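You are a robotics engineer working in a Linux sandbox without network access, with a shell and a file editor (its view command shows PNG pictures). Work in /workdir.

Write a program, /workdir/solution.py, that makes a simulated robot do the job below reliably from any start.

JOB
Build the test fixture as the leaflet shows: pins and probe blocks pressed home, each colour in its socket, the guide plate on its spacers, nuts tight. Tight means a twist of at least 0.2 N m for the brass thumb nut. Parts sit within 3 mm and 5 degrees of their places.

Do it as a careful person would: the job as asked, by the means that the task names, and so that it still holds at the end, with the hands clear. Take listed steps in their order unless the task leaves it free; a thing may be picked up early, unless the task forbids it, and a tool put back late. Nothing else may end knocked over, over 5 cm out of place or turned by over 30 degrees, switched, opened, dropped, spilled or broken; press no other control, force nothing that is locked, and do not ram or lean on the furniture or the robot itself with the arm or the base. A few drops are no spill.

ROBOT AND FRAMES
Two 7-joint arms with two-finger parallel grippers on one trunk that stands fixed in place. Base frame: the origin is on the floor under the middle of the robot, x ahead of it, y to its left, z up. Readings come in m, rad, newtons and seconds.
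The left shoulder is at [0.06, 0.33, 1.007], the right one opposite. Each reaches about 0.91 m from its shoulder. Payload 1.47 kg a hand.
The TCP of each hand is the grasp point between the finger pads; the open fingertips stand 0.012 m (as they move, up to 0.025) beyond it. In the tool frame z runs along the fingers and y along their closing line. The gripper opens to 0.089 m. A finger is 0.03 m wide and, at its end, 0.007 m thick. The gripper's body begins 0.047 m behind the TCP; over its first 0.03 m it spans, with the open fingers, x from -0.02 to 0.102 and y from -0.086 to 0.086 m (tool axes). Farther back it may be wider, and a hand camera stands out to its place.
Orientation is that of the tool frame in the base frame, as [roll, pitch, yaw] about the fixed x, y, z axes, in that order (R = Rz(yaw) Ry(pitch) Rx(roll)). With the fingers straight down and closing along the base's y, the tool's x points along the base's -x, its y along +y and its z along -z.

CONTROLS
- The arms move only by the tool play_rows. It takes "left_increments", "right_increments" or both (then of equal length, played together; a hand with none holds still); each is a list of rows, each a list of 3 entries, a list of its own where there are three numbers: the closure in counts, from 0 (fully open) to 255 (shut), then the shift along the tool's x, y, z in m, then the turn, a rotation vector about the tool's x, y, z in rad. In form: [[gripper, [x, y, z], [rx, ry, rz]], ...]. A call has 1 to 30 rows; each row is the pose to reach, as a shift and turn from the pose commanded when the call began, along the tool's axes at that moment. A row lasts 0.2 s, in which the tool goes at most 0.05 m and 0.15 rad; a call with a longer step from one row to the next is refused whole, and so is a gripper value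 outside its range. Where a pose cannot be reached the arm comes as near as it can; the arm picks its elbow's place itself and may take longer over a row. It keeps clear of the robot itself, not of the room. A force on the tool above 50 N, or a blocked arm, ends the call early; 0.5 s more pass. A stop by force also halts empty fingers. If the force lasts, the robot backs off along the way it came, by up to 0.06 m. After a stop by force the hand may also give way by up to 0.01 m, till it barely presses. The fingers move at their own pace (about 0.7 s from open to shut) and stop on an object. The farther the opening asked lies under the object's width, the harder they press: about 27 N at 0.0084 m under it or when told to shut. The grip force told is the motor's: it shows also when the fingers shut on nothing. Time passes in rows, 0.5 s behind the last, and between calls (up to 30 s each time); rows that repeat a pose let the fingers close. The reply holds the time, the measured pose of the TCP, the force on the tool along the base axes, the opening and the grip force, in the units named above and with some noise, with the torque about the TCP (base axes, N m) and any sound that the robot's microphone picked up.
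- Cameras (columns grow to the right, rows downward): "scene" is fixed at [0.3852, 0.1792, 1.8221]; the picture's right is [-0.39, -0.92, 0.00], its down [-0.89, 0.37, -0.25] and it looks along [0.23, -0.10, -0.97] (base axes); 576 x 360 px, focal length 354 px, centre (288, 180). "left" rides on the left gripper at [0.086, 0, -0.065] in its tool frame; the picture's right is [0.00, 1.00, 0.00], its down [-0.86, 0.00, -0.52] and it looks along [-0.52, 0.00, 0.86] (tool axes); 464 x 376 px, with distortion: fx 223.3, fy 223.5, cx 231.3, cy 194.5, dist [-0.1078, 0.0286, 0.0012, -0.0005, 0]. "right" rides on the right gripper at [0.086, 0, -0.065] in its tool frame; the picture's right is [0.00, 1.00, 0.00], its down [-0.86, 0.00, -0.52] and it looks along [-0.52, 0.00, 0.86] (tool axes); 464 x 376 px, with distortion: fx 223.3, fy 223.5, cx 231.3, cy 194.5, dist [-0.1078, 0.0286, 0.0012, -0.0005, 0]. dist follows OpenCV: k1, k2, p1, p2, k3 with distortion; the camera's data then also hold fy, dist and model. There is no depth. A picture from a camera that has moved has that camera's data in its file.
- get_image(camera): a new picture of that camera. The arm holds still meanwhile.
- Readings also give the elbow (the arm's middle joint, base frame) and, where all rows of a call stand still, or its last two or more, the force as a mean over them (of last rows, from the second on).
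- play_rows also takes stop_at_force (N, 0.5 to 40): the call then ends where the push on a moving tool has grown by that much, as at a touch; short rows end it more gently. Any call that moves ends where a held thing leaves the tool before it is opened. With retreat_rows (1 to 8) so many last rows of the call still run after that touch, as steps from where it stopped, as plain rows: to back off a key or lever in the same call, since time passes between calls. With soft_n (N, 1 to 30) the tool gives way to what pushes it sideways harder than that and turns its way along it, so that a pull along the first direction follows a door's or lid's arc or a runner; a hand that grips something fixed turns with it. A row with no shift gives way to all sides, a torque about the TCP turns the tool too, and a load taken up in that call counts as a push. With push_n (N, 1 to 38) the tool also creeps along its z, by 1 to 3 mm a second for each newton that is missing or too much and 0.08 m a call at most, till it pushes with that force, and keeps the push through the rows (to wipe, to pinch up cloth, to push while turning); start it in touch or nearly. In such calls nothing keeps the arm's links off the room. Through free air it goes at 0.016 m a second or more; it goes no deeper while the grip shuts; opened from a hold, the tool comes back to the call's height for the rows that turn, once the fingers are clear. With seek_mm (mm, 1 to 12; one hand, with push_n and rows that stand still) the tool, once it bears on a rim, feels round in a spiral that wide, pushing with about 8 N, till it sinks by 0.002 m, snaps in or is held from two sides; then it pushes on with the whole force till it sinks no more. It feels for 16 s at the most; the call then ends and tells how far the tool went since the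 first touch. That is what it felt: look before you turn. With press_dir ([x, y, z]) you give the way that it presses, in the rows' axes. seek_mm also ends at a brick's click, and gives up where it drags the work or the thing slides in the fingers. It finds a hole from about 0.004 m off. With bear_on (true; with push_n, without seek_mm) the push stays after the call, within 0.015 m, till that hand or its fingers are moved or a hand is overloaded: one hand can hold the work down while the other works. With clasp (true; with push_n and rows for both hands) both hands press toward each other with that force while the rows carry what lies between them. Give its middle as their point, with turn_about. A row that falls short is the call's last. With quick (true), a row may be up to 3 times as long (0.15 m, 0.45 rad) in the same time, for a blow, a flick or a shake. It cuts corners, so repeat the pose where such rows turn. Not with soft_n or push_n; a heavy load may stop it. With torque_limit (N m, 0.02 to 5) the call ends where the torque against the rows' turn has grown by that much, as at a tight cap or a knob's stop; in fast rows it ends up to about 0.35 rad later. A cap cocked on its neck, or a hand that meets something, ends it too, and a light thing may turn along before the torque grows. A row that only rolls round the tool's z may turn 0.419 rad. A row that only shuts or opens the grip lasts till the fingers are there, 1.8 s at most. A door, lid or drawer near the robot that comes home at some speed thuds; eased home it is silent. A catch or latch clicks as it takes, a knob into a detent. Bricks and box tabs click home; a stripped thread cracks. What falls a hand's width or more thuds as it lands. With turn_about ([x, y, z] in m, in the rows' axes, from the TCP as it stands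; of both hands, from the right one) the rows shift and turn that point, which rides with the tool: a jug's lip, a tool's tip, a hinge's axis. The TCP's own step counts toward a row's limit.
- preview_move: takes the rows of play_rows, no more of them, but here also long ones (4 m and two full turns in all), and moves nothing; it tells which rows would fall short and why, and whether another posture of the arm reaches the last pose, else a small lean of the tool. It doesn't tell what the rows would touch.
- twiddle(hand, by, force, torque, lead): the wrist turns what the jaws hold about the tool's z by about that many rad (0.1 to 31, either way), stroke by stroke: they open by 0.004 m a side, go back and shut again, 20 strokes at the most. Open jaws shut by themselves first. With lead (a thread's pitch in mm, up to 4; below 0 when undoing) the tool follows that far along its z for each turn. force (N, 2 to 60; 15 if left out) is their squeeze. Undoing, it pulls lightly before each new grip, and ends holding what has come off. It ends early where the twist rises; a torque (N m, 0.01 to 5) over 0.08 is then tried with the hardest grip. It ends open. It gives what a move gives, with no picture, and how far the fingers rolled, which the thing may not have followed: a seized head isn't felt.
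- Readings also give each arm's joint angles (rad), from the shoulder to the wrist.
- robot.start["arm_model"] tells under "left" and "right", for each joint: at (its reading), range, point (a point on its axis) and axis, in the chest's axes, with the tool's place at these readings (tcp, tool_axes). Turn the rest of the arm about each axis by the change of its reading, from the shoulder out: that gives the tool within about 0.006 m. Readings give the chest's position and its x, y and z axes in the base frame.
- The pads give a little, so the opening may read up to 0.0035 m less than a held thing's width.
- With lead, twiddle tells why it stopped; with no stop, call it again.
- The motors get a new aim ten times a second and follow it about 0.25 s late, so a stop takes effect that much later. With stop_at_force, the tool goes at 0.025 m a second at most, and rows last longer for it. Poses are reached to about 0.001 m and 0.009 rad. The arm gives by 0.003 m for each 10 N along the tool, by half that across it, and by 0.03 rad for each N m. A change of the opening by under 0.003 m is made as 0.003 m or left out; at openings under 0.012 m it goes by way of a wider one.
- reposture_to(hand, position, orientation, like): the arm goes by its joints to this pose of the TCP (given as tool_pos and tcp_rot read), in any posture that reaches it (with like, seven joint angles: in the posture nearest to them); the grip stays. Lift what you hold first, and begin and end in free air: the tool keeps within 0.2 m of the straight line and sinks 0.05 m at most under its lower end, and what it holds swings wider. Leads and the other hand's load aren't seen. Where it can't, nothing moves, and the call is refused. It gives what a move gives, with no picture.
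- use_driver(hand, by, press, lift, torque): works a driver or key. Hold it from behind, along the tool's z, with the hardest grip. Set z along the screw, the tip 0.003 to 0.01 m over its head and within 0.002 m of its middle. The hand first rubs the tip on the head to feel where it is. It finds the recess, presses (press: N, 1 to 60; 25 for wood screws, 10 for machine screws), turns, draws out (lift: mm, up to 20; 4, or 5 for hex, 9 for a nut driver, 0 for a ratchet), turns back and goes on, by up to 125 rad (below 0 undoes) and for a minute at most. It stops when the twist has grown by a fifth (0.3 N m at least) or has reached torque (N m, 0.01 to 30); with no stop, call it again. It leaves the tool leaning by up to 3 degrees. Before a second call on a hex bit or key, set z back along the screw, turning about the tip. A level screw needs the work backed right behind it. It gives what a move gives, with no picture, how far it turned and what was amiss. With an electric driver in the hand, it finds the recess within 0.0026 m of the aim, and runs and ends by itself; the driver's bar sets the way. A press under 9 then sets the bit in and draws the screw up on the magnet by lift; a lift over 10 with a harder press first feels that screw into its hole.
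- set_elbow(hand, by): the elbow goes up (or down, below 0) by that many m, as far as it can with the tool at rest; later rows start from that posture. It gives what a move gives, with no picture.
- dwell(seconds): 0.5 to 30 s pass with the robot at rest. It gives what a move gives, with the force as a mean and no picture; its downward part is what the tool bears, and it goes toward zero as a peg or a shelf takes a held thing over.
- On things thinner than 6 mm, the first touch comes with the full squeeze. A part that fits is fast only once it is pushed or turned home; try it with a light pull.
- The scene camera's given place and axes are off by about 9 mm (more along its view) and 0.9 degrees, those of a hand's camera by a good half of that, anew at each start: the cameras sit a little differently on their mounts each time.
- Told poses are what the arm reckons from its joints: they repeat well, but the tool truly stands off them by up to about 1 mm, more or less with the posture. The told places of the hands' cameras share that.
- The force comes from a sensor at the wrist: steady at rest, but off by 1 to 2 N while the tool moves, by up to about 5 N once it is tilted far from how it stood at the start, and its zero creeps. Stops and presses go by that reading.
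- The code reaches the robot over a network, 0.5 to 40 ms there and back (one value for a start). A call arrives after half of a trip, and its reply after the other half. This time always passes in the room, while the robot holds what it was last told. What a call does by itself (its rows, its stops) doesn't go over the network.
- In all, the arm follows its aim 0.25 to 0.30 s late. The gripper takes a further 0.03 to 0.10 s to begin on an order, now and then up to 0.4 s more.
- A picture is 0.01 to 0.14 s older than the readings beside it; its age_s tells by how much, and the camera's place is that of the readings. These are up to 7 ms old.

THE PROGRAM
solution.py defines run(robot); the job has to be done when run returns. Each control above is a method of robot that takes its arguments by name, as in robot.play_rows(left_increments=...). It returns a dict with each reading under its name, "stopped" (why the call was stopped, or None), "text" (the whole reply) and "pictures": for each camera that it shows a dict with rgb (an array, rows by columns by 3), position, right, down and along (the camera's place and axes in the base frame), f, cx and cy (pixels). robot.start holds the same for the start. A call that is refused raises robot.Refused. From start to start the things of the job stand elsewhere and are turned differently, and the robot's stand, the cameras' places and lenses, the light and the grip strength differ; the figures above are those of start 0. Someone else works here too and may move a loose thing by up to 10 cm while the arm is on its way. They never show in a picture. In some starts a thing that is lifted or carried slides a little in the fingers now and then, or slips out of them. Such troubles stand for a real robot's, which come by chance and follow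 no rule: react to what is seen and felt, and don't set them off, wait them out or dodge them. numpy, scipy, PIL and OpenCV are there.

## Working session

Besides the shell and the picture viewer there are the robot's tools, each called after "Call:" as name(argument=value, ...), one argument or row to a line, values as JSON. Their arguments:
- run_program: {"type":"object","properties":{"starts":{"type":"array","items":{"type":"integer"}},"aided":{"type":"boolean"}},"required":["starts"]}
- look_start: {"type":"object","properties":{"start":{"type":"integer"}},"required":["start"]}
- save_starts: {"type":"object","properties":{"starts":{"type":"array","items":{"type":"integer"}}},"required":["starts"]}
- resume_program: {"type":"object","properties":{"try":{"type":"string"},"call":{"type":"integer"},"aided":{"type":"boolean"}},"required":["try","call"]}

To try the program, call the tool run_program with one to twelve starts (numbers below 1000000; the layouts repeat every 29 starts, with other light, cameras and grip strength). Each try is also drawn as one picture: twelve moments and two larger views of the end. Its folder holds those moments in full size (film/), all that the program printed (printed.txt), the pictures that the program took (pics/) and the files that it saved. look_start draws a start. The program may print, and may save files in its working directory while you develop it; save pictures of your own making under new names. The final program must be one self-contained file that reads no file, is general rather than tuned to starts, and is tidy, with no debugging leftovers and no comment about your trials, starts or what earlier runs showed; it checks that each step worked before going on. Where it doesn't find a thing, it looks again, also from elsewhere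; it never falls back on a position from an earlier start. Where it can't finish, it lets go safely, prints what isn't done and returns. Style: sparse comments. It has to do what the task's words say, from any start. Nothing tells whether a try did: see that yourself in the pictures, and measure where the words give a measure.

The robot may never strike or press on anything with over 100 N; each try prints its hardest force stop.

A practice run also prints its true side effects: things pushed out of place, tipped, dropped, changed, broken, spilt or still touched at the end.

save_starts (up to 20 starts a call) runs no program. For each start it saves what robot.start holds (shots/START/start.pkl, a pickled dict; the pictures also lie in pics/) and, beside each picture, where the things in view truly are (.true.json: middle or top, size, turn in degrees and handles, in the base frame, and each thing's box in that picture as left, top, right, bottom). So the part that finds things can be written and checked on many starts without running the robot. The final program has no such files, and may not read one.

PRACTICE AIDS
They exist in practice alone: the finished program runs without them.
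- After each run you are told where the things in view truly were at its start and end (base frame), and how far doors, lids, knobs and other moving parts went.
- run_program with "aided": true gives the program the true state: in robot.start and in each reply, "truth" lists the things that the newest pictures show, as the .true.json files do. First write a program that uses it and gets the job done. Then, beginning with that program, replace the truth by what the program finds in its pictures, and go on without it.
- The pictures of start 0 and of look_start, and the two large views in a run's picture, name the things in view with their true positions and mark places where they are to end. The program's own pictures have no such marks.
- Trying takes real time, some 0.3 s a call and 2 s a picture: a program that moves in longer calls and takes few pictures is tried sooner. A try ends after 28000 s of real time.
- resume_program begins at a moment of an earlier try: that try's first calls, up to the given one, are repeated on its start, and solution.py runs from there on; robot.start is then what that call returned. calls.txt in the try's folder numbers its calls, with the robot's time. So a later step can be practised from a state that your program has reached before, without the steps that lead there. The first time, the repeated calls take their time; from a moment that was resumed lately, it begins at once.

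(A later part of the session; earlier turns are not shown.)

```bash
cd /workdir && cat src/a_base.py src/b_shape.py src/c_hand.py
```

```text
"""Builds the test fixture: pins, probe blocks, spacers, guide plate and thumb nuts."""
from contextlib import suppress
from functools import cache

import cv2
import numpy as np
from scipy import ndimage
from scipy.spatial.transform import Rotation

MM = 0.001
CELL = 4 * MM
DEG = np.pi / 180
X, Y, UP = np.eye(3)


def unit(v):
    return v / np.maximum(np.linalg.norm(v, axis=-1, keepdims=True), 1e-12)


def dot(a, b):
    return np.sum(a * b, -1)


def angle(a, b):
    return np.arccos(np.clip(dot(a, b), -1, 1))


def heading(yaw):
    yaw = np.asarray(yaw, float)
    return np.stack([np.cos(yaw), np.sin(yaw), 0 * yaw], -1)


def bearing(v):
    return np.arctan2(v[..., 1], v[..., 0])


def wrap(turn, period=2 * np.pi):
    return (turn + period / 2) % period - period / 2


def grid(*ranges):
    return np.stack(np.meshgrid(*ranges, indexing='ij'), -1).reshape(-1, len(ranges))


def frame(x, z, origin=0.0):
    x, z, origin = np.broadcast_arrays(x, z, origin)
    pose = np.zeros(x.shape[:-1] + (4, 4))
    pose[..., :3, :] = np.stack([x, np.cross(z, x), z, origin], -1)
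    pose[..., 3, 3] = 1
    return pose


def motion(shift=0.0, turn=(0.0, 0.0, 0.0)):
    shift, turn = np.broadcast_arrays(np.asarray(shift, float), np.asarray(turn, float))
    axes = Rotation.from_rotvec(turn.reshape(-1, 3).copy()).as_matrix().reshape(turn.shape + (3,))
    return frame(axes[..., 0], axes[..., 2], shift)


def inverse(pose):
    back = pose.copy()
    back[..., :3, :3] = np.swapaxes(pose[..., :3, :3], -1, -2)
    back[..., :3, 3] = -dot(back[..., :3, :3], pose[..., None, :3, 3])
    return back


def carry(pose, points):
    return points @ np.swapaxes(pose[..., :3, :3], -1, -2) + pose[..., None, :3, 3]


def shifted(pose, by):
    return motion(by) @ pose


def twist(pose):
    return Rotation.from_matrix(pose[..., :3, :3]).as_rotvec()
def box(x, y, half_x, half_y, bottom, top, bore=0):
    return 0, x, y, half_x, half_y, bottom, top, bore


def rod(x, y, radius, bottom, top, bore=0):
    return 1, x, y, radius, radius, bottom, top, bore


class Shape:
    """Upright boxes and rods, given in mm, with their edges sampled about every `step` mm."""

    def __init__(self, prisms, step=2.0, marks=(), shiny=False):
        self.prisms, self.step, self.shiny = list(prisms), step * MM, shiny
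        table = np.array(self.prisms, float)
        self.round = table[:, 0] > 0
        self.middle = np.c_[table[:, 1:3], table[:, 5:7].mean(1)] * MM
        self.half = np.c_[table[:, 3:5], (table[:, 6] - table[:, 5]) / 2] * MM
        self.edges = np.concatenate([self._edges(*p) for p in self.prisms + list(marks)])
        square = np.tile(grid((-1, 1), (-1, 1), [0]), (3, 1))
        rings = np.where(self.round[:, None, None], heading(np.arange(12) * 30 * DEG), square)
        self.corners = self.middle[:, None] + np.concatenate([rings + UP, rings - UP], 1) * self.half[:, None]

    def _line(self, a, b):
        count = max(1, round(np.linalg.norm(b - a) / self.step))
        ends = np.linspace(a, b, count + 1)
        return np.stack([ends[:-1], ends[1:]], 1)

    def _edges(self, is_round, *sizes):
        x, y, half_x, half_y, bottom, top, bore = np.array(sizes) * MM
        lines = []
        for half in [(half_x, half_y, 0)] + [(bore, bore, 0)] * int(bore > 0):
            if is_round:
                count = max(4, round(2 * np.pi * half[0] / self.step))
                ring = heading(np.linspace(0, 2 * np.pi, count + 1)) * half + [x, y, 0]
            else:
                ring = np.array([[1, 1, 0], [-1, 1, 0], [-1, -1, 0], [1, -1, 0], [1, 1, 0]]) * half + [x, y, 0]
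            for a, b in zip(ring, ring[1:]):
                lines += [self._line(a + z * UP, b + z * UP) for z in {bottom, top}]
                if not is_round and half[0] != bore and top > bottom:
                    lines.append(self._line(a + bottom * UP, a + top * UP))
        return np.concatenate(lines)

    def outline(self, eye):
        """The pieces of edge, and of streaks on shiny rods, that an eye at this place in the shape's frame sees."""
        lines = [self.edges]
        for middle, half in zip(self.middle[self.round], self.half[self.round]):
            across = np.linspace(-1, 1, 1 + int(np.ceil(half[0] / (2 * MM))) if self.shiny else 2)
            sides = heading(bearing(eye - middle) + np.arcsin(across)) * half[0]
            limb = self._line(middle - half * UP, middle + half * UP)
            lines += [limb + side for side in sides]
        lines = np.concatenate(lines)
        return lines[~self.hides(lines.mean(1), eye)]

    def hides(self, points, eye, grow=-0.4 * MM):
        start = points[:, None] - self.middle
        ray = eye - points[:, None] + 1e-9
        half = np.maximum(self.half + grow, 1e-5)
        mid, span = -start / ray, half / np.abs(ray)
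        if self.round.any():
            flat = dot(ray[..., :2], ray[..., :2])
            near = -dot(start[..., :2], ray[..., :2]) / flat
            chord = near ** 2 - (dot(start[..., :2], start[..., :2]) - half[:, 0] ** 2) / flat
            mid[:, self.round, :2] = near[:, self.round, None]
            span[:, self.round, :2] = (np.sign(chord) * np.sqrt(np.abs(chord)))[:, self.round, None]
        return (np.minimum((mid + span).min(-1), 1) > np.maximum((mid - span).max(-1), 0)).any(1)

    def skin(self, step):
        points = []
        for is_round, middle, half in zip(self.round, self.middle, self.half):
            cube = grid(*[np.linspace(-1, 1, int(np.ceil(2 * h / step)) + 1) for h in half])
            cube = cube[np.abs(cube).max(1) > 0.999]
            if is_round:
                cube[:, :2] = unit(cube[:, :2]) * np.abs(cube[:, :2]).max(1, keepdims=True)
            points.append(middle + cube * half)
        return np.concatenate(points)
def fingertip(opening):
    return np.sqrt((55 * MM) ** 2 - (opening / 2 - 8.9 * MM) ** 2) - 30 * MM


def finger_prisms(opening):
    gap, tip = opening / 2 / MM, fingertip(opening) / MM
    prisms = []
    for side in (1, -1):
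        prisms += [box(0, side * (gap + 3.3), 15, 3.3, tip - 41, tip),
                   box(0, side * (gap + 9.8), 8, 3.3, tip - 41, tip - 9.5),
                   box(0, side * (gap + 13), 14, 12, tip - 55, tip - 39)]
        for low, high, inner, outer in ((-42, tip - 55, 0.8 * gap, gap + 35), (-52, -42, 0.5 * gap, 0.9 * gap + 45),
                                        (-75, -52, 0, 0.7 * gap + 56)):
            prisms.append(box(0, side * (inner + outer) / 2, 14, (outer - inner) / 2, low, high))
    return prisms


HOUSING = [box(4, 0, 26, 52, -85, -47), box(0, 0, 36, 52, -160, -85), box(-45, 0, 12, 17, -122, -83),
           box(92, 0, 18, 15, -100, -66), box(62, 0, 30, 12, -130, -95), rod(0, 0, 40, -290, -160)]
STROKE = 88.8 * MM

TABLE, BOARD = -54, -46
SOCKETS = [(x, y) for x in (40, 0, -40) for y in (42, 0, -42)]
BUSHES = [(20, 70), (-20, -70)]
STUDS = [(57, 92), (-57, -92), (57, -92), (-57, 92)]
STUD_TOP = 52
FIXTURE = Shape([box(0, 0, 74.6, 109.6, BOARD, 0), box(-80, -58, 4, 27, -32, -17)]
                + [box(x, y, 9.7, 9.7, 0, 8, 6.9) for x, y in SOCKETS]
                + [rod(x, y, 7, 0, 10, 3.5) for x, y in BUSHES]
                + [rod(x, y, 3.9, 0, STUD_TOP) for x, y in STUDS], step=3,
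                marks=[box(-67, 0, 4.1, 35.2, 0, 0)] + [rod(x, y, 2.5, 0, 0, 1) for x, y in grid((-68, 68), (-60, 60))])
TRAY = Shape([box(-20, 0, 159.5, 369.3, TABLE, BOARD)]
             + [box(32.5 + x, y - 248, 11.6, 11.6, BOARD, -37, 6.7) for x, y in grid((-58, 0, 58), (-58, 0, 58))]
             + [box(-104.5, y, 8.6, 8.6, BOARD, -35.3, 3.7) for y in (-215.4, -280.4)]
             + [rod(-69.7, y, 3.7, BOARD, -37.6) for y in (167, 223, 279, 335)]
             + [box(55, y, 60, 4.5, BOARD, -34) for y in (236.5, 276.5)],
             step=4, marks=[box(-168, 0, 10.8, 75, BOARD, BOARD)])
PLATE = Shape([box(0, 0, 70, 105, 0, 6), rod(0, 92, 8.9, 6, 28), rod(0, -92, 8.9, 6, 28)], step=4,
                    marks=[rod(x, y, radius, 6, 6) for places, radius in ((SOCKETS, 8.3), (STUDS, 4.8), (BUSHES, 3.5))
                           for x, y in places])
LEAFLET_LEAN = 58 * DEG
DECK_HEIGHT = 0.8
PLATE_REST = 55, 256.3, -34
SWEEP = (100, 60, -0.6), (90, 210, 0), (70, 350, 0.6), (-110, 340, 0.8), (-125, 200, 0), (-130, 60, -0.6)
PANEL_SCALE, PANEL_HEIGHT = 0.456, 47
PANEL = Shape([box(0, 0, 70 * PANEL_SCALE, 105 * PANEL_SCALE, 0, 0)],
              marks=[rod(x * PANEL_SCALE, y * PANEL_SCALE, 4, 0, 0) for x, y in SOCKETS])
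LEAFLET = Shape([box(x, 107, 5, 215, -1, 0) for x in range(-50, 255, 10)], 500)
```

```bash
cd /workdir && cat src/d_view.py src/e_arm.py
```

```text
def sample(image, pixels):
    flat = np.ascontiguousarray(pixels, np.complex64).reshape(-1)
    padded = np.zeros((len(flat) // 512 + 1) * 512, np.complex64)
    padded[:len(flat)] = flat
    values = cv2.remap(image, padded.view(np.float32).reshape(-1, 512, 2), None, cv2.INTER_LINEAR)
    return values.reshape((-1,) + image.shape[2:])[:len(flat)].reshape(pixels.shape + image.shape[2:])


def whole(pixels):
    return np.round(np.stack([pixels.real, pixels.imag], -1)).astype(np.int32)


def blur(image, sigma):
    return cv2.GaussianBlur(image, (0, 0), sigma)


def camera_pose(picture):
    along = unit(np.array(picture['along'], float))
    return frame(unit(np.cross(picture['down'], along)), along, np.array(picture['position'], float))


class View:
    """A picture with its camera. Pixels are complex numbers, column + 1j * row."""

    def __init__(self, picture, carrier, mount, fingers=None):
        self.rgb = np.asarray(picture['rgb'], np.float32)
        self.carrier, self.mount, self.fingers = carrier, mount, fingers
        self.focal = picture['f'], picture.get('fy', picture['f'])
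        self.centre = picture['cx'] + 1j * picture['cy'] - (0.5 + 0.5j)
        self.dist = picture.get('dist', [0] * 5)
        smooth = blur(self.rgb, 0.7) / (self.rgb.mean() + 40)
        slope = (cv2.Scharr(smooth, cv2.CV_32F, 1, 0) + 1j * cv2.Scharr(smooth, cv2.CV_32F, 0, 1)) / 32
        doubled = (slope ** 2).mean(-1)
        strength = np.sqrt(np.abs(doubled)) + 1e-9
        self.noise = max(float(np.percentile(strength, 40)), 0.002)
        self.sharp = self._planes(doubled / strength)
        self.soft = self._planes(doubled / (strength ** 2 + (3 * self.noise + 0.008) ** 2))

    @staticmethod
    def _planes(field):
        return np.dstack([field.real, field.imag]).astype(np.float32)

    @property
    def pose(self):
        return self.carrier @ self.mount

    @property
    def eye(self):
        return self.pose[:3, 3]

    def project(self, points, pose=None):
        pose = self.pose if pose is None else pose
        x, y, depth = (pose[:3, :3].T @ (points.reshape(-1, 3) - pose[:3, 3]).T).reshape((3,) + points.shape[:-1])
        x, y = x / np.maximum(depth, MM), y / np.maximum(depth, MM)
        k1, k2, p1, p2, k3 = self.dist
        r = np.minimum(x * x + y * y, 4.0)
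        scale = 1 + r * (k1 + r * (k2 + r * k3))
        column = self.focal[0] * (x * scale + 2 * p1 * x * y + p2 * (r + 2 * x * x))
        row = self.focal[1] * (y * scale + 2 * p2 * x * y + p1 * (r + 2 * y * y))
        return column + 1j * row + self.centre

    def shows(self, points, bodies=(), border=3):
        pixels = self.project(points)
        rows, columns = self.rgb.shape[:2]
        seen = (np.abs(pixels.real - columns / 2) < columns / 2 - border)
        seen &= np.abs(pixels.imag - rows / 2) < rows / 2 - border
        blockers = [(*body, -MM) for body in bodies] + ([(self.fingers, self.carrier, MM)] if self.fingers else [])
        for shape, pose, grow in blockers:
            back = inverse(pose)
            seen[seen] = ~shape.hides(carry(back, points[seen]), carry(back, self.eye)[0], grow)
        return seen

    def outline(self, shape, pose, bodies=()):
        lines = shape.outline(carry(inverse(pose), self.eye)[0])
        return lines[self.shows(carry(pose, lines.mean(1)), bodies)]

    def accounted(self, bodies):
        """A mask of the pixels at the bodies' edges and on their small pieces."""
        known = np.zeros(self.rgb.shape[:2], np.uint8)
        for shape, pose in bodies:
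            cv2.polylines(known, whole(self.project(carry(pose, self.outline(shape, pose, bodies)))), False, 1)
            for corners in carry(pose, shape.corners[shape.half[:, :2].min(1) < 30 * MM]):
                if ((corners - self.eye) @ self.pose[:3, 2]).min() > 5 * MM:
                    cv2.fillConvexPoly(known, cv2.convexHull(whole(self.project(corners))), 1)
        return cv2.dilate(known, cv2.getStructuringElement(cv2.MORPH_ELLIPSE, (5, 5)))[..., None]

    def trace(self, lines):
        """Middles, normals and lengths in the picture of pieces of edge."""
        ends = self.project(lines)
        along = ends[..., 1] - ends[..., 0]
        length = np.abs(along) + 1e-9
        return ends.mean(-1), 1j * along / length, length

    @staticmethod
    def response(field, pixels, normals):
        values, doubled = sample(field, pixels), normals ** 2
        return values[..., 0] * doubled.real + values[..., 1] * doubled.imag

    def match(self, lines, reach):
        """For each piece of edge the picture's edge beside it: pixel, normal and weight."""
        middles, normals, lengths = self.trace(lines)
        offsets = np.arange(-reach - 1.0, reach + 1.1, 0.5)
        profile = self.response(self.sharp, middles[:, None] + offsets * normals[:, None], normals[:, None])
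        before, here, after = profile[:, :-2], profile[:, 1:-1], profile[:, 2:]
        merit = np.maximum(here, 0) / (np.abs(here) + 3 * self.noise + 0.02) * ((here >= before) & (here > after))
        merit = merit * np.exp(-(offsets[1:-1] / (reach + 0.5)) ** 2)
        best = np.arange(len(lines)), merit.argmax(1)
        bend = np.minimum(before[best] - 2 * here[best] + after[best], -1e-6)
        offset = offsets[1:-1][best[1]] + np.clip((before[best] - after[best]) / bend / 4, -0.5, 0.5)
        return middles + offset * normals, normals, merit[best] ** 2 * np.minimum(lengths, 3)


def adjust(misfit, start, spread, slack):
    """One robust Gauss-Newton step; misfit(values) gives residuals in pixels and their weights."""
    residuals, weights = misfit(start)
    slopes = np.stack([(misfit(start + 0.01 * step)[0] - residuals) * 100 for step in np.diag(spread)], 1)
    step = np.zeros(len(start))
    for _ in range(3):
        trust = weights / (1 + ((residuals + slopes @ step) / slack) ** 2) / (4 * slack ** 2)
        normal = slopes.T @ (slopes * trust[:, None]) + np.eye(len(start))
        step = -np.linalg.solve(normal, slopes.T @ (trust * residuals) + start / spread)
    return start + step * spread


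class Sighting:
    """The edges of a shape, paired with the edges beside them in one view."""

    def __init__(self, view, shape, pose, reach, bodies=()):
        lines = view.outline(shape, pose, bodies)
        self.view, self.points = view, lines.mean(1)
        self.pixels, self.normals, self.weights = view.match(carry(pose, lines), reach)

    def misfit(self, pose, camera=None):
        return ((self.view.project(carry(pose, self.points), camera) - self.pixels) * self.normals.conj()).real


def nudged(pose, values):
    return motion(pose[:3, 3] + values[..., :3], values[..., 3:]) @ shifted(pose, -pose[:3, 3])


def fit(shape, pose, views, reaches, spread, bodies=()):
    """Moves a shape onto its edges in the views; spread is how far each of the six coordinates may be off."""
    values = np.zeros(6)
    for reach in reaches:
        seen = [Sighting(view, shape, nudged(pose, values), reach, bodies) for view in views]
        weights = np.concatenate([s.weights for s in seen])

        def misfit(trial):
            moved = nudged(pose, trial)
            return np.concatenate([s.misfit(moved) for s in seen]), weights
        values = adjust(misfit, values, spread, max(reach / 3, 0.5))
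    return nudged(pose, values)


def spread_of(across, up, lean, turn):
    return np.array([across * MM, across * MM, up * MM, lean * DEG, lean * DEG, turn * DEG]) + 1e-7


def level_shifts(reach, step, heights=(0,)):
    steps = np.arange(-round(reach / step), round(reach / step) + 1) * step
    return grid(steps, steps, heights) * MM


def slide(shape, poses, view, shifts):
    """The one among the poses, each tried with all shifts, whose edges the view shows best."""
    field, best = blur(view.soft, max(1.6, 0.5 / np.linalg.norm(view.eye - poses[0][:3, 3]))), []
    for pose in poses:
        lines = carry(pose, view.outline(shape, pose))
        lines = lines[::len(lines) // 400 + 1]
        _, normals, lengths = view.trace(lines)
        scores = np.concatenate([view.response(field, view.project(lines.mean(1) + some[:, None]), normals) @ lengths
                                 for some in np.array_split(shifts, len(shifts) // 400 + 1)])
        best.append((scores.max(), shifted(pose, shifts[scores.argmax()])))
    return max(best, key=lambda b: b[0])[1]


def agreement(shape, pose, views, bodies=()):
    """The share of the shape's visible edges that the views confirm, and the length in pixels of those edges."""
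    found = length = 0.0
    for view in views:
        middles, normals, lengths = view.trace(carry(pose, view.outline(shape, pose, bodies)))
        found += view.response(view.soft, middles, normals) @ lengths
        length += lengths.sum()
    return found / (length + 10), length
HOPELESS = 100


class Terrain:
    """A height map in millimetre cells, and how far a hand stays above it."""
    SIZE = 1000, 1600
    CORNER = np.array([-0.45, -0.8])

    def __init__(self, kit, bodies, clutter=None):
        self.origin = kit[:2, 3] + self.CORNER
        self.heights = np.full(self.SIZE, kit[2, 3] + TABLE * MM, np.float32)
        if clutter is not None:
            self.heights += clutter
        prisms = np.concatenate([carry(pose, shape.corners) for shape, pose in bodies])
        for corners in sorted(prisms, key=lambda c: c[:, 2].max()):
            hull = cv2.convexHull(np.round((corners[:, :2] - self.origin) / MM)[:, ::-1].astype(np.int32))
            cv2.fillConvexPoly(self.heights, hull, corners[:, 2].max())
        self.grown = {0: self.heights}

    def height(self, points, margin=0):
        """The height under the points, with things widened by a margin in mm; a negative one drops small things."""
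        if margin not in self.grown:
            kind = cv2.MORPH_ELLIPSE if 1 < margin < 6 else cv2.MORPH_RECT
            brush = cv2.getStructuringElement(kind, (2 * abs(margin) + 1,) * 2)
            self.grown[margin] = cv2.morphologyEx(self.heights, cv2.MORPH_DILATE if margin > 0 else cv2.MORPH_OPEN, brush)
        cells = ((points[..., :2] - self.origin) / MM + 0.5).astype(np.int32)
        return self.grown[margin][cells[..., 0].clip(0, self.SIZE[0] - 1), cells[..., 1].clip(0, self.SIZE[1] - 1)]

    def gap(self, poses, points, margin):
        placed = carry(poses, points)
        return (placed[..., 2] - self.height(placed, margin)).min(-1)

    def rested(self, poses, points):
        return shifted(poses, -self.gap(poses, points, 0)[..., None] * UP)


@cache
def hand_skin(opening, step):
    """Points on the finger ends and on the rest of a hand whose opening is given in mm."""
    prisms = finger_prisms(opening * MM)
    ends = prisms[:2] + prisms[6:8]
    return Shape(ends, 50).skin(step * MM), Shape([p for p in prisms if p not in ends] + HOUSING, 50).skin(14 * MM)


def leaning(z, yaw):
    """The tool along z, with the camera towards yaw as it would be with the tool straight down."""
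    down = frame(heading(yaw), -UP)
    axis = np.cross(-UP, z)
    return motion(0, unit(axis) * np.arccos(np.clip(-z[..., 2:], -1, 1))) @ down


def slanted(lean, way):
    return heading(way) * np.sin(lean)[..., None] - UP * np.cos(lean)[..., None]


def yaw_of(pose):
    return bearing((inverse(leaning(pose[..., :3, 2], 0.0)) @ pose)[..., :3, 0] * [1, -1, 1])


def distance(a, b):
    """How many rows it takes from one pose to the other."""
    change = inverse(a) @ b
    turn = np.arccos(np.clip((np.trace(change, axis1=-2, axis2=-1) - 2) / 2, -1, 1))
    return np.maximum(np.linalg.norm(change[..., :3, 3], axis=-1) / 0.044, turn / 0.135)


def straight(a, b):
    change, share = inverse(a) @ b, np.linspace(0, 1, 200)[:, None]
    return a @ motion(share * change[:3, 3], share * twist(change))


def paced(path, pace=1.0):
    """Rows along a finely sampled path, slowing at its end."""
    way = np.r_[0, np.cumsum(distance(path[:-1], path[1:]))] / pace
    rest = np.r_[0, 0.2, np.arange(0.75, way[-1] + 1)]
    rest = rest[:np.searchsorted(rest, way[-1]) + 1]
    marks = way[-1] * (1 - rest[-2::-1] / rest[-1]) if len(rest) > 1 else way[-1:]
    return list(path[np.minimum(np.searchsorted(way, marks), len(path) - 1)])


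class Arm:
    def __init__(self, robot, name):
        self.robot, self.name, self.side = robot, name, 1 if name == 'left' else -1
        model = robot.start['arm_model'][name]
        points, axes = np.array(model['point']), np.array(model['axis'])
        self.shoulder = points[0] + robot.start['chest position']
        self.upper = np.linalg.norm(points[3] - points[0])
        self.fore = np.linalg.norm(points[4] - points[3])
        self.kink = np.arccos(abs(unit(points[4] - points[3]) @ axes[4]))
        hand = np.array(model['tcp']) - points[4]
        self.length = hand @ model['tool_axes'][2]
        self.offset = np.sqrt(hand @ hand - self.length ** 2)
        self.bias = np.zeros(3)
        self.read(robot.start)
        self.mount = inverse(self.pose) @ camera_pose(robot.start['pictures'][name])
        self.aim, self.grip, self.parked = self.pose, self.opening, False

    def read(self, reply):
        self.reply = reply
        turn = Rotation.from_euler('xyz', reply[self.name + '_tcp_rot']).as_rotvec()
        self.pose = motion(reply[self.name + '_tool_pos'] + self.bias, turn)
        self.opening = reply[self.name + '_opening']
        self.force = np.array(reply[self.name + '_contact_force'])
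        self.joints = np.array(reply[self.name + '_joint angles'])
        self.last_joint = -self.side * self.joints[6]

    def correct(self, by):
        self.bias, self.pose, self.aim = self.bias + by, shifted(self.pose, by), shifted(self.aim, by)

    def posture(self, poses):
        """With the elbow up: the spare reach, and the wrist's swivel, bend and spin."""
        x, z = poses[..., :3, 0], poses[..., :3, 2]
        flange = poses[..., :3, 3] - self.length * z - self.shoulder
        fore = unit(flange * [1, 1, 0])
        for _ in range(6):
            out = unit(fore - dot(fore, z)[..., None] * z)
            wrist = flange - self.offset * out
            span = np.linalg.norm(wrist, axis=-1)
            inner = np.arccos(np.clip((span ** 2 + self.fore ** 2 - self.upper ** 2) / (2 * span * self.fore), -1, 1))
            pitch = (np.arcsin(wrist[..., 2] / span) - inner - self.kink)[..., None]
            fore = unit(wrist * [1, 1, 0]) * np.cos(pitch) + UP * np.sin(pitch)
        swivel, bend = angle(unit(np.cross(fore, z)), unit(np.cross(UP, fore))), angle(fore, z)
        spin = np.arctan2(dot(np.cross(out, x), z), dot(out, x))
        return self.upper + self.fore - span, swivel, bend, spin

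    def strain(self, poses):
        """0 for easy poses, growing towards the arm's limits and above HOPELESS beyond them."""
        spare, swivel, bend, spin = self.posture(poses)
        near = np.stack([(0.03 - spare) / 0.024, (spare - 0.36) / 0.08, (swivel - np.minimum(1.6, 1.3 * bend)) / 0.6,
                         (0.7 - bend) / 0.35, (bend - 2.2) / 0.5, (np.abs(spin) - 2.1) / 0.62]).clip(0)
        return (near ** 2).sum(0) + HOPELESS * (near.max(0) > 1)

    def play(self, poses, grips=None, **options):
        """Runs through the poses and returns why the arm stopped early, if it did."""
        grips = [self.grip] * len(poses) if grips is None else grips
        self.parked = False
        for first in range(0, len(poses), 30):
            changes = inverse(self.aim) @ np.array(poses[first:first + 30])
            rows = [[int(round(255 * (1 - min(grip / STROKE, 1)))), change[:3, 3].tolist(), twist(change).tolist()]
                    for grip, change in zip(grips[first:], changes)]
            self.read(self.robot.play_rows(**{self.name + '_increments': rows}, **options))
            self.aim, self.grip = poses[first + len(rows) - 1], grips[first + len(rows) - 1]
            if self.reply['stopped'] or 'push_n' in options:
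                self.aim = self.pose
                return self.reply['stopped']
        return None

    def off_aim(self):
        change = inverse(self.aim) @ self.pose
        return max(np.linalg.norm(change[:3, 3]) / (1.3 * MM), np.linalg.norm(twist(change)) / 0.014)

    def settle(self):
        """Waits for a lagging arm and makes up for a lasting offset from its aim."""
        target = self.aim
        for _ in range(4):
            if self.off_aim() < 1:
                return True
            before = self.pose
            self.play([self.aim])
            if self.off_aim() > 1 and distance(before, self.pose) < 0.025:
                self.aim = self.pose
                self.play(paced(straight(self.aim, target)))
        return self.off_aim() < 2.5

    def move(self, target, pace=1.0, **options):
        return self.play(paced(straight(self.aim, target), pace), **options)

    def set_grip(self, opening):
        self.play([self.aim], [opening])

    def route(self, target, terrain, load=None):
        """Up, over the terrain like a taut string, and down; the wrist neither straightens nor passes its stop."""
        share = np.linspace(0, 1, 400)[:, None]
        ends = np.array([self.aim, target])
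        places, tools = [ends[0, :3, k] + share * (ends[1, :3, k] - ends[0, :3, k]) for k in (3, 2)]
        inward = unit((self.shoulder - places) * [1, 1, 0]) * np.sin(np.pi * share)
        yaws, share = yaw_of(ends), share[:, 0]

        def turned(by, lean):
            return shifted(leaning(unit(tools + lean * inward), yaws[0] + share * by), places)

        def last_spin(by):
            spin = np.unwrap(self.posture(turned(by, lean))[3])
            return abs(spin[-1] - spin[0] + self.last_joint + wrap(spin[0] - self.last_joint))

        def risk(lean):
            spare, _, bend, _ = self.posture(turned(0, lean)[::10])
            return ((0.7 - bend).clip(0) ** 2).max() + ((0.02 - spare).clip(0) ** 2).max() * 1500 + 0.04 * lean
        lean = min((0, 0.15, 0.3, 0.5, 0.75), key=risk)
        path = turned(min(wrap(yaws[1] - yaws[0]) + np.array([0, 2, -2]) * np.pi, key=last_spin), lean)
        if terrain is not None:
            points = np.concatenate([*hand_skin(round(max(self.opening, self.grip) / MM), 8)] + [load] * (load is not None))
            checked = np.linspace(0, 399, int(6 * distance(*ends)) + 8).astype(int)
            least = places[checked, 2] + np.maximum(12 * MM - terrain.gap(path[checked], points, 8), 0)
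            path[:, 2, 3] = np.interp(share, *upper_hull(share[checked], least))
        legs = straight(ends[0], path[0]), path, straight(path[-1], ends[1])
        return [row for leg in legs if leg is path or distance(leg[0], leg[-1]) > 0.02 for row in paced(leg)]

    def travel(self, target, terrain, load=None, opening=None):
        """Goes to the target and tells whether it got there. The posture drifts as the arm moves, so it is put right."""
        if abs(self.joints[2]) > 1.4 or self.joints[5] < 0.1:
            self.unwind(terrain, load)
        rows = self.route(target, terrain, load)
        grips = None if opening is None else [self.grip] * (len(rows) // 2) + [opening] * (len(rows) - len(rows) // 2)
        if self.play(rows, grips):
            return False
        if 0.3 < abs(self.joints[2]) < 1.4:
            self.read(self.robot.set_elbow(hand=self.name, by=0.3))
        return self.settle()

    def unwind(self, terrain, load):
        """Goes back to the usual posture, at a place where the upper arm stands upright and the hand has room."""
        self.aim = self.pose
        place = self.shoulder + [0.43, 0, 0]
        self.play(self.route(shifted(self.aim, place - self.aim[:3, 3]), terrain, load))
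        with suppress(self.robot.Refused):
            self.read(self.robot.reposture_to(hand=self.name, position=place.tolist(), orientation=[np.pi, 0, 0],
                                              like=[0, 0, 0, 2, 0, 1, 0]))
        self.aim = self.pose

    def vantage(self, target, span, terrain, sight=-UP, apart=0.0, spin=None):
        """The cost and pose of the best view of the target from about this far, and this angle apart from a line of sight."""
        lean, way, yaw, far = grid(np.arange(2, 55, 10), np.arange(0, 360, 20), np.arange(0, 360, 20), (1, 1.25, 1.6, 2.1)).T
        tools = leaning(slanted(lean * DEG, way * DEG), yaw * DEG)
        rays = tools[:, :3, :3] @ self.mount[:3, :3] @ unit(np.array([0, -0.15, 1]))
        poses = shifted(tools, target - span * far[:, None] * rays - (tools @ self.mount)[:, :3, 3])
        cost = self.strain(poses) + 6 * np.log(far) + 20 * (angle(rays, unit(sight)) - apart) ** 2
        cost += 10 * (angle(rays, -UP) - 0.55).clip(0) ** 2
        cost += np.abs(self.posture(poses)[3] - (self.last_joint if spin is None else spin)) * (0.5 if spin is None else 3)
        lines = target - rays[:, None] * np.arange(30, 130, 5)[:, None] * MM
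        cost += 8 * (lines[..., 2] < terrain.height(lines, 8)).any(1)
        points = np.concatenate(hand_skin(round(self.opening / MM), 8))
        for batch in np.array_split(np.argsort(cost)[:(cost < HOPELESS).sum()], 40):
            for index in batch[terrain.gap(poses[batch], points, 15) > 22 * MM]:
                return cost[index], poses[index]
        return HOPELESS, None

    def look(self):
        self.play([self.aim])
        picture = self.robot.get_image(camera=self.name)['pictures'][self.name]
        return View(picture, self.pose, self.mount, Shape(finger_prisms(self.opening) + HOUSING[:1], 50))


def upper_hull(xs, ys):
    hull = []
    for x, y in zip(xs, ys):
        while len(hull) > 1 and (hull[-1][1] - hull[-2][1]) * (x - hull[-2][0]) <= (y - hull[-2][1]) * (hull[-1][0] - hull[-2][0]):
            hull.pop()
        hull.append((x, y))
    return np.transpose(hull)
```

```bash
cd /workdir && cat src/f_parts.py src/g_survey.py src/h_scene.py
```

```text
class Form:
    """A kind of small part. Its z axis points up when it is fitted, and its origin is where it is gripped."""

    def __init__(self, prisms, enough, square=False, shiny=False, reversible=False):
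        self.enough, self.square, self.reversible = enough, square, reversible
        self.shape, self.sketch = Shape(prisms, 1.5), Shape(prisms, 2.5, shiny=shiny)
        self.skin, self.hull = self.shape.skin(4 * MM), self.shape.skin(13 * MM)
        self.half, self.emphasis = self.shape.half[0], np.array([2 if shiny else 1, 1])
        self.foot, self.head = -self.skin[:, 2].min(), self.skin[:, 2].max()


BLOCK = Form([box(0, 0, 9, 9, -8, 8), box(0, 0, 6, 6, -16, -8)]
             + [rod(x, y, 0.9, 8, 23) for x, y in grid((-4.5, 4.5), (-4.5, 4.5))], 0.25, square=True)
PIN = Form([rod(0, 0, 7, -7, 7), rod(0, 0, 2.9, -16.2, -7), rod(0, 0, 2.1, 7, 28.2)], 0.15, shiny=True)
SPACER = Form([rod(0, 0, 8.7, -16, 16, 4.5)], 0.4, reversible=True)
NUT = Form([rod(0, 0, 12.6, -8, 8, 4)], 0.38, reversible=True)
COLOURS = 'blue', 'red', 'yellow'
FORMS = {'pin': PIN, 'blue block': BLOCK, 'red block': BLOCK, 'yellow block': BLOCK, 'spacer': SPACER, 'nut': NUT}


class Part:
    def __init__(self, name, pose, share=1.0, merit=0.0):
        self.name, self.pose, self.share, self.merit = name, pose, share, merit
        self.form = FORMS[name]
        self.shape = self.form.shape

    @property
    def place(self):
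        return self.pose[:3, 3]


def hues(colours):
    red, green, blue = np.moveaxis(colours / (colours.max(-1, keepdims=True) + 10), -1, 0)
    return {'red': red - np.maximum(green, blue), 'green': green - np.maximum(red, blue),
            'blue': blue - np.maximum(red, green), 'yellow': np.minimum(red, green) - blue}


def named(form, pose, views):
    """What a part of this form is called, going by its colour; None where the colour rules it out."""
    inside = carry(pose, grid(*[(-0.55, 0, 0.55)] * 3) * form.half)
    colours = np.concatenate([sample(view.rgb, view.project(inside)) for view in views])
    tones = {name: np.median(tone) for name, tone in hues(colours).items()}
    colour = max(COLOURS, key=tones.get)
    if form is BLOCK:
        return colour + ' block' if tones[colour] > 0.25 else None
    if form is NUT:
        return 'nut' if tones['yellow'] > 0.15 else None
    return None if tones[colour] > 0.3 else 'pin' if form is PIN else 'spacer'


class Evidence:
    """The edges around a spot in a few views, with those of known bodies toned down."""

    def __init__(self, spot, masks, solids):
        self.spot, self.views, self.solids = spot, list(masks), solids
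        self.narrow = [view.soft * (1 - np.float32(0.65) * mask) for view, mask in masks.items()]
        self.wide = [blur(field, 0.35 / np.linalg.norm(view.eye - spot)) for view, field in zip(self.views, self.narrow)]

    def support(self, form, poses, fields):
        """For poses close to the first: how many pixels of edge across and along the form are confirmed, and of how many."""
        found = length = 0.0
        for view, field in zip(self.views, fields):
            lines = view.outline(form.sketch, poses[0], self.solids)
            kinds = np.eye(2)[np.int32(np.abs(lines[:, 0, 2] - lines[:, 1, 2]) > 1e-5)]
            middles, normals, lengths = view.trace(carry(poses, lines.reshape(-1, 3)).reshape(len(poses), -1, 2, 3))
            found, length = found + view.response(field, middles, normals) * lengths @ kinds, length + lengths @ kinds
        return found, length

    def merits(self, form, poses, fields):
        found, length = self.support(form, poses, fields)
        return (found - 0.08 * length) @ form.emphasis

    def rate(self, form, pose):
        """The share of edges confirmed, held down by the weaker of the two kinds, and a merit to compare forms by."""
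        found, length = np.array(self.support(form, pose[None], self.narrow))[:, 0]
        share = (found.sum() / (length.sum() + 10) + ((found + 2) / (length + 10)).min()) / 2
        return share, found.sum() - 0.2 * length.sum()

    def guesses(self, form, terrain):
        """Resting poses near the spot, the most promising first."""
        yaws = np.arange(0, 180 if form.reversible else 360, 20)
        angles = [grid(yaws[:5 if form.square else 1], [0], [0]), grid(yaws, [65, 95] if form.square else [90], [0])]
        places, found = self.spot + np.r_[[0 * UP], level_shifts(18, 3)], []
        for turn in Rotation.from_euler('ZYZ', np.concatenate(angles), degrees=True).as_rotvec():
            poses = terrain.rested(shifted(motion(0, turn), places), form.hull)
            merits = self.merits(form, poses, self.wide)
            found.append((merits.max(), poses[merits.argmax()]))
        return [pose for _, pose in sorted(found, key=lambda f: -f[0])]

    def refine(self, form, pose, spread, terrain=None, axes=np.eye(6)):
        """Tries poses at random around the best so far; with a terrain they rest on it."""
        def tried(trials):
            trials = trials @ axes
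            if not form.square:
                trials[:, 3:] -= np.outer(trials[:, 3:] @ pose[:3, 2], pose[:3, 2])
            poses = nudged(pose, trials)
            return poses if terrain is None else shifted(terrain.rested(poses, form.skin), trials[:, :3] * UP)
        random, mean = np.random.default_rng(0), np.zeros(6)
        for fields in [self.wide] * 3 + [self.narrow] * 4:
            trials = mean + np.r_[[0 * mean], random.standard_normal((100, 6))] * spread
            best = trials[np.argsort(-self.merits(form, tried(trials), fields))[:10]]
            mean, spread = best.mean(0), 0.8 * best.std(0) + 0.2 * spread
        return tried(mean[None])[0]

    def resting(self, form, guess, terrain):
        """The better of a level and a leaning pose near the guess."""
        leant = self.refine(form, guess, spread_of(2.5, 0.7, 13, 8), terrain)
        level = self.refine(form, levelled(form, leant), spread_of(1.5, 0.3, 0, 4), terrain)
        return level if self.rate(form, level)[1] > 0.9 * self.rate(form, leant)[1] else leant

    def identify(self, terrain):
        """The part that explains these edges best, if any does well enough."""
        parts = []
        for form in (BLOCK, NUT, SPACER, PIN):
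            if any(named(form, motion(self.spot + shift), self.views) for shift in level_shifts(18, 6)):
                guesses = [guess for guess in self.guesses(form, terrain)[:6] if named(form, guess, self.views)]
                parts += [self.part(form, self.resting(form, guess, terrain)) for guess in guesses[:3]]
        return max(filter(None, parts), key=lambda part: part.merit, default=None)

    def part(self, form, pose):
        name, (share, merit) = named(form, pose, self.views), self.rate(form, pose)
        return Part(name, pose, share, merit) if name and share > form.enough else None


def levelled(form, pose):
    """The nearest pose in which the part stands or lies flat."""
    axis = pose[:3, 2]
    if abs(axis[2]) > 0.75:
        return frame(unit(pose[:3, 0] * [1, 1, 0]), UP * np.sign(axis[2]), pose[:3, 3])
    return frame(UP, unit(axis * [1, 1, 0]), pose[:3, 3])


def knottiness(view, mask):
    """How much the edges outside the mask look like small things rather than lines."""
    field = view.soft * (1 - mask)
    strength = np.linalg.norm(field, axis=-1)
    return blur(strength ** 2, 4) - np.linalg.norm(blur(field * strength[..., None], 4), axis=-1)


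def detect(views, points, terrain, bodies, wanted=19):
    """Parts over the points that the bodies do not account for, and the spots that remain unclear."""
    masks = {view: view.accounted(bodies + [(view.fingers, view.carrier)]) for view in views}
    solids = [(Shape(shape.prisms[:1], 500), pose) for shape, pose in bodies if shape in (FIXTURE, PLATE)]
    pixels = {view: view.project(points) for view in views}
    weights = {view: view.shows(points, solids, 8) * (0.25 / np.linalg.norm(points - view.eye, axis=1)) ** 4 for view in views}
    knots = {view: sample(knottiness(view, masks[view]), pixels[view]) for view in views}
    parts, unclear, untried = [], [], np.ones(len(points))
    while len(parts) < wanted:
        signs = untried * sum(weights[view] * knots[view] for view in views) / (sum(weights.values()) + 0.1)
        index = signs.argmax()
        if signs[index] < 0.12:
            break
        spot = points[index]
        near = [view for view in sorted(views, key=lambda v: -weights[v][index])[:3] if weights[view][index]]
        part = Evidence(spot, {view: masks[view] for view in near}, solids).identify(terrain)
        log(f'   spot {signs[index]:.2f}', (spot - bodies[0][1][:3, 3]) * 1e3, part and (part.name, round(part.share, 2)))
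        untried[np.linalg.norm(points - spot, axis=1) < (8 if part else 18) * MM] = 0
        if part is None:
            unclear.append(spot)
            continue
        parts.append(part)
        for view in views:
            if view.shows(part.place[None], border=-30)[0]:
                masks[view] |= view.accounted([(part.shape, part.pose)])
                knots[view] = sample(knottiness(view, masks[view]), pixels[view])
    return parts, unclear
def top_view(view, corner, cells):
    """The picture as it falls on a level grid; cells that it does not cover are black."""
    points = grid(np.arange(cells[0]) * CELL, np.arange(cells[1]) * CELL, [0.0]) + corner
    return (sample(view.rgb, view.project(points)) * view.shows(points)[:, None]).reshape(*cells, 3)


def find_deck(view):
    """Where a level rectangle of the deck's size and tint stands out most from its surroundings."""
    corner = np.array([0.2, -0.7, DECK_HEIGHT])
    tints = hues(top_view(view, corner, (230, 350)))['yellow'].clip(0, 0.3)
    offsets, best = level_shifts(160, CELL / MM), []
    for yaw in np.arange(-30, 31, 3) * DEG:
        beyond = (np.abs(carry(motion(0, -yaw * UP), offsets)) - FIXTURE.half[0]).max(1).reshape(81, 81)
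        rim = (beyond > 0) & (beyond < 20 * MM)
        scores = cv2.filter2D(tints, -1, ((beyond <= 0) / (beyond <= 0).sum() - rim / rim.sum()).astype(np.float32))
        cell = np.unravel_index(scores.argmax(), scores.shape)
        best.append((scores.max(), motion(corner + np.array([*cell, 0]) * CELL, yaw * UP)))
    score, pose = max(best, key=lambda b: b[0])
    return pose if score > 0.04 else None


def turned(pose, degrees):
    return [nudged(pose, np.r_[0, 0, 0, 0, 0, yaw * DEG]) for yaw in degrees]


def locate(shape, guess, view, search, turn=0, step=2.5):
    """Where the view shows a shape that is within so many mm and degrees of the guess."""
    shifts = level_shifts(search, step, np.linspace(-1, 1, 7) * min(search, 15))
    found = slide(shape, turned(guess, np.arange(-turn, turn + 1, 2)), view, shifts)
    return fit(shape, found, [view], (5, 4, 3, 2), spread_of(3, 5, 1, 2))


def calibrate(views, bodies, mount, spread):
    """The mount of the camera that took the views and the poses of the bodies in them, adjusted together."""
    values = np.zeros((1 + len(bodies)) * 6)
    spread = np.r_[spread_of(6, 8, 0.7, 0.7), np.tile(spread, len(bodies))]
    shapes, poses = zip(*bodies)

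    def unpacked(trial):
        return mount @ motion(trial[:3], trial[3:6]), [nudged(pose, by) for pose, by in zip(poses, trial[6:].reshape(-1, 6))]
    for reach, slacks in ((3, (20, 5, 2)), (3, (1,)), (2, (0.7,)), (1, (0.5,)), (1, (0.5,))):
        placed = list(zip(shapes, unpacked(values)[1]))
        seen = [(k, Sighting(view, *body, reach, placed)) for view in views for k, body in enumerate(placed)]
        weights = np.concatenate([s.weights for _, s in seen])

        def misfit(trial):
            camera, moved = unpacked(trial)
            return np.concatenate([s.misfit(moved[k], s.view.carrier @ camera) for k, s in seen]), weights
        for slack in slacks:
            values = adjust(misfit, values, spread, slack)
        for view in views:
            view.mount = unpacked(values)[0]
    return unpacked(values)


def align(view, pose, seen):
    """Moves the view's camera on its mount so that what it saw in one pose lies in the other."""
    view.mount = inverse(view.carrier) @ pose @ inverse(seen) @ view.pose


def green_patches(view, kit, height):
    """The middles of the large green patches in the view, supposing they lie at this height."""
    corner = kit[:3, 3] + [-0.3, -0.6, height * MM]
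    green = cv2.morphologyEx(np.uint8(hues(top_view(view, corner, (200, 300)))['green'] > 0.08), cv2.MORPH_CLOSE, np.ones((5, 5)))
    _, _, sizes, middles = cv2.connectedComponentsWithStats(green)
    return [corner + np.r_[middles[k, ::-1], 0] * CELL for k in 1 + np.argsort(-sizes[1:, -1]) if sizes[k, -1] > 120]


def read_leaflet(view, kit):
    """The pose of the leaflet's drawing from above, and the colour that it shows for each socket."""
    dots = np.c_[SOCKETS, np.zeros(9)][:, None] * PANEL_SCALE * MM + level_shifts(1.2, 1.2)
    for middle in green_patches(view, kit, TABLE + PANEL_HEIGHT):
        guesses = turned(motion(middle, -LEAFLET_LEAN * Y), range(-48, 49, 6))
        pose = fit(PANEL, slide(PANEL, guesses, view, level_shifts(16, 2)), [view], (4, 2, 1), spread_of(5, 1, 0.3, 5))
        if view.shows(carry(pose, PANEL.corners[0])).all() and agreement(PANEL, pose, [view])[0] > 0.45:
            tones = hues(sample(view.rgb, view.project(carry(pose, dots))).mean(1))
            names = [max(tones, key=lambda name: tones[name][k]) for k in range(9)]
            if all(names.count(name) == 3 for name in COLOURS):
                return pose, names
    return None


def find_clutter(views, kit, leaflet):
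    """Assumed heights of whatever large things hide the table from all views, and the cells that are clear."""
    corner = kit[:3, 3] + [*Terrain.CORNER, TABLE * MM]
    bare = np.zeros([round(side * MM / CELL) for side in Terrain.SIZE], np.uint8)
    for view in views:
        colours = top_view(view, corner, bare.shape)
        blue = blur((colours[..., 2] - colours[..., 0]) / (colours.max(-1) + 20), 0.8)
        bare |= blue > max(0.6 * np.percentile(blue, 98), 0.15)

    def cells_of(shape, pose):
        outline = np.round((carry(pose, shape.corners.reshape(-1, 3)) - corner)[:, 1::-1] / CELL).astype(np.int32)
        return cv2.dilate(cv2.fillConvexPoly(0 * bare, cv2.convexHull(outline), 1), np.ones((5, 5)))
    bare |= cells_of(TRAY, kit)
    front = np.argmax(np.r_[0, np.maximum.accumulate(np.where(bare[:, 60:-60].mean(1) > 0.3, 0, np.arange(len(bare))))][:100])
    hidden = 1 - bare
    hidden[:front + 2] = 0
    hidden = cv2.morphologyEx(hidden, cv2.MORPH_OPEN, cv2.getStructuringElement(cv2.MORPH_ELLIPSE, (13, 13)))
    clear = 1 - cv2.dilate(hidden, np.ones((5, 5)))
    clear[:max(front - 2, 0)] = 0
    if leaflet is not None:
        hidden &= 1 - cv2.dilate(cells_of(LEAFLET, leaflet), np.ones((7, 7)))
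    return cv2.resize(np.float32(cv2.dilate(hidden, np.ones((3, 3)))) * 0.08, Terrain.SIZE[::-1], interpolation=cv2.INTER_NEAREST), clear
class Unfinished(Exception):
    pass


class Scene:
    """What is known of the bench, and the looks that keep it up to date."""

    def __init__(self, robot):
        self.robot, self.arms = robot, [Arm(robot, 'left'), Arm(robot, 'right')]
        self.fixture = self.tray = self.plate = self.leaflet = self.colours = self.clutter = self.clear = None
        self.loose, self.fitted, self.unclear = [], [], []

    def at(self, x, y, z):
        return self.fixture @ motion(np.array([x, y, z]) * MM)

    def bodies(self, without=()):
        large = [(FIXTURE, self.fixture), (TRAY, self.tray), (PLATE, self.plate), (LEAFLET, self.leaflet)]
        small = [(part.shape, part.pose) for part in self.loose + self.fitted if part not in without]
        return [body for body in large + small if body[1] is not None]

    def terrain(self, without=()):
        return None if self.tray is None else Terrain(self.tray, self.bodies(without), self.clutter)

    def park(self, arm):
        if not arm.parked:
            arm.travel(shifted(leaning(-UP, arm.side * 0.8), arm.shoulder + [0.17, arm.side * 0.17, 0.05]), self.terrain())
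            arm.parked = True

    def use(self, arm):
        for other in self.arms:
            if other is not arm:
                self.park(other)

    def look_at(self, arms, target, span, **wishes):
        """Takes a picture of the target with the arm that is placed best, and returns that arm and its view."""
        terrain = self.terrain()
        options = [(*arm.vantage(target, span, terrain, **wishes), arm) for arm in arms]
        _, pose, arm = min(options, key=lambda option: option[0] + 1.5 * option[2].parked)
        if pose is not None:
            self.use(arm)
            arm.travel(pose, terrain)
        return arm, arm.look()

    def overview(self):
        for arm in sorted(self.arms, key=lambda a: -a.side * a.pose[1, 3]):
            self.park(arm)
        picture = self.robot.get_image(camera='scene')['pictures']['scene']
        return View(picture, camera_pose(picture), np.eye(4))

    def sweep(self, arm):
        return [self.look_at([arm], self.at(x, arm.side * y, BOARD)[:3, 3], 0.26, spin=spin)[1] for x, y, spin in SWEEP]
```

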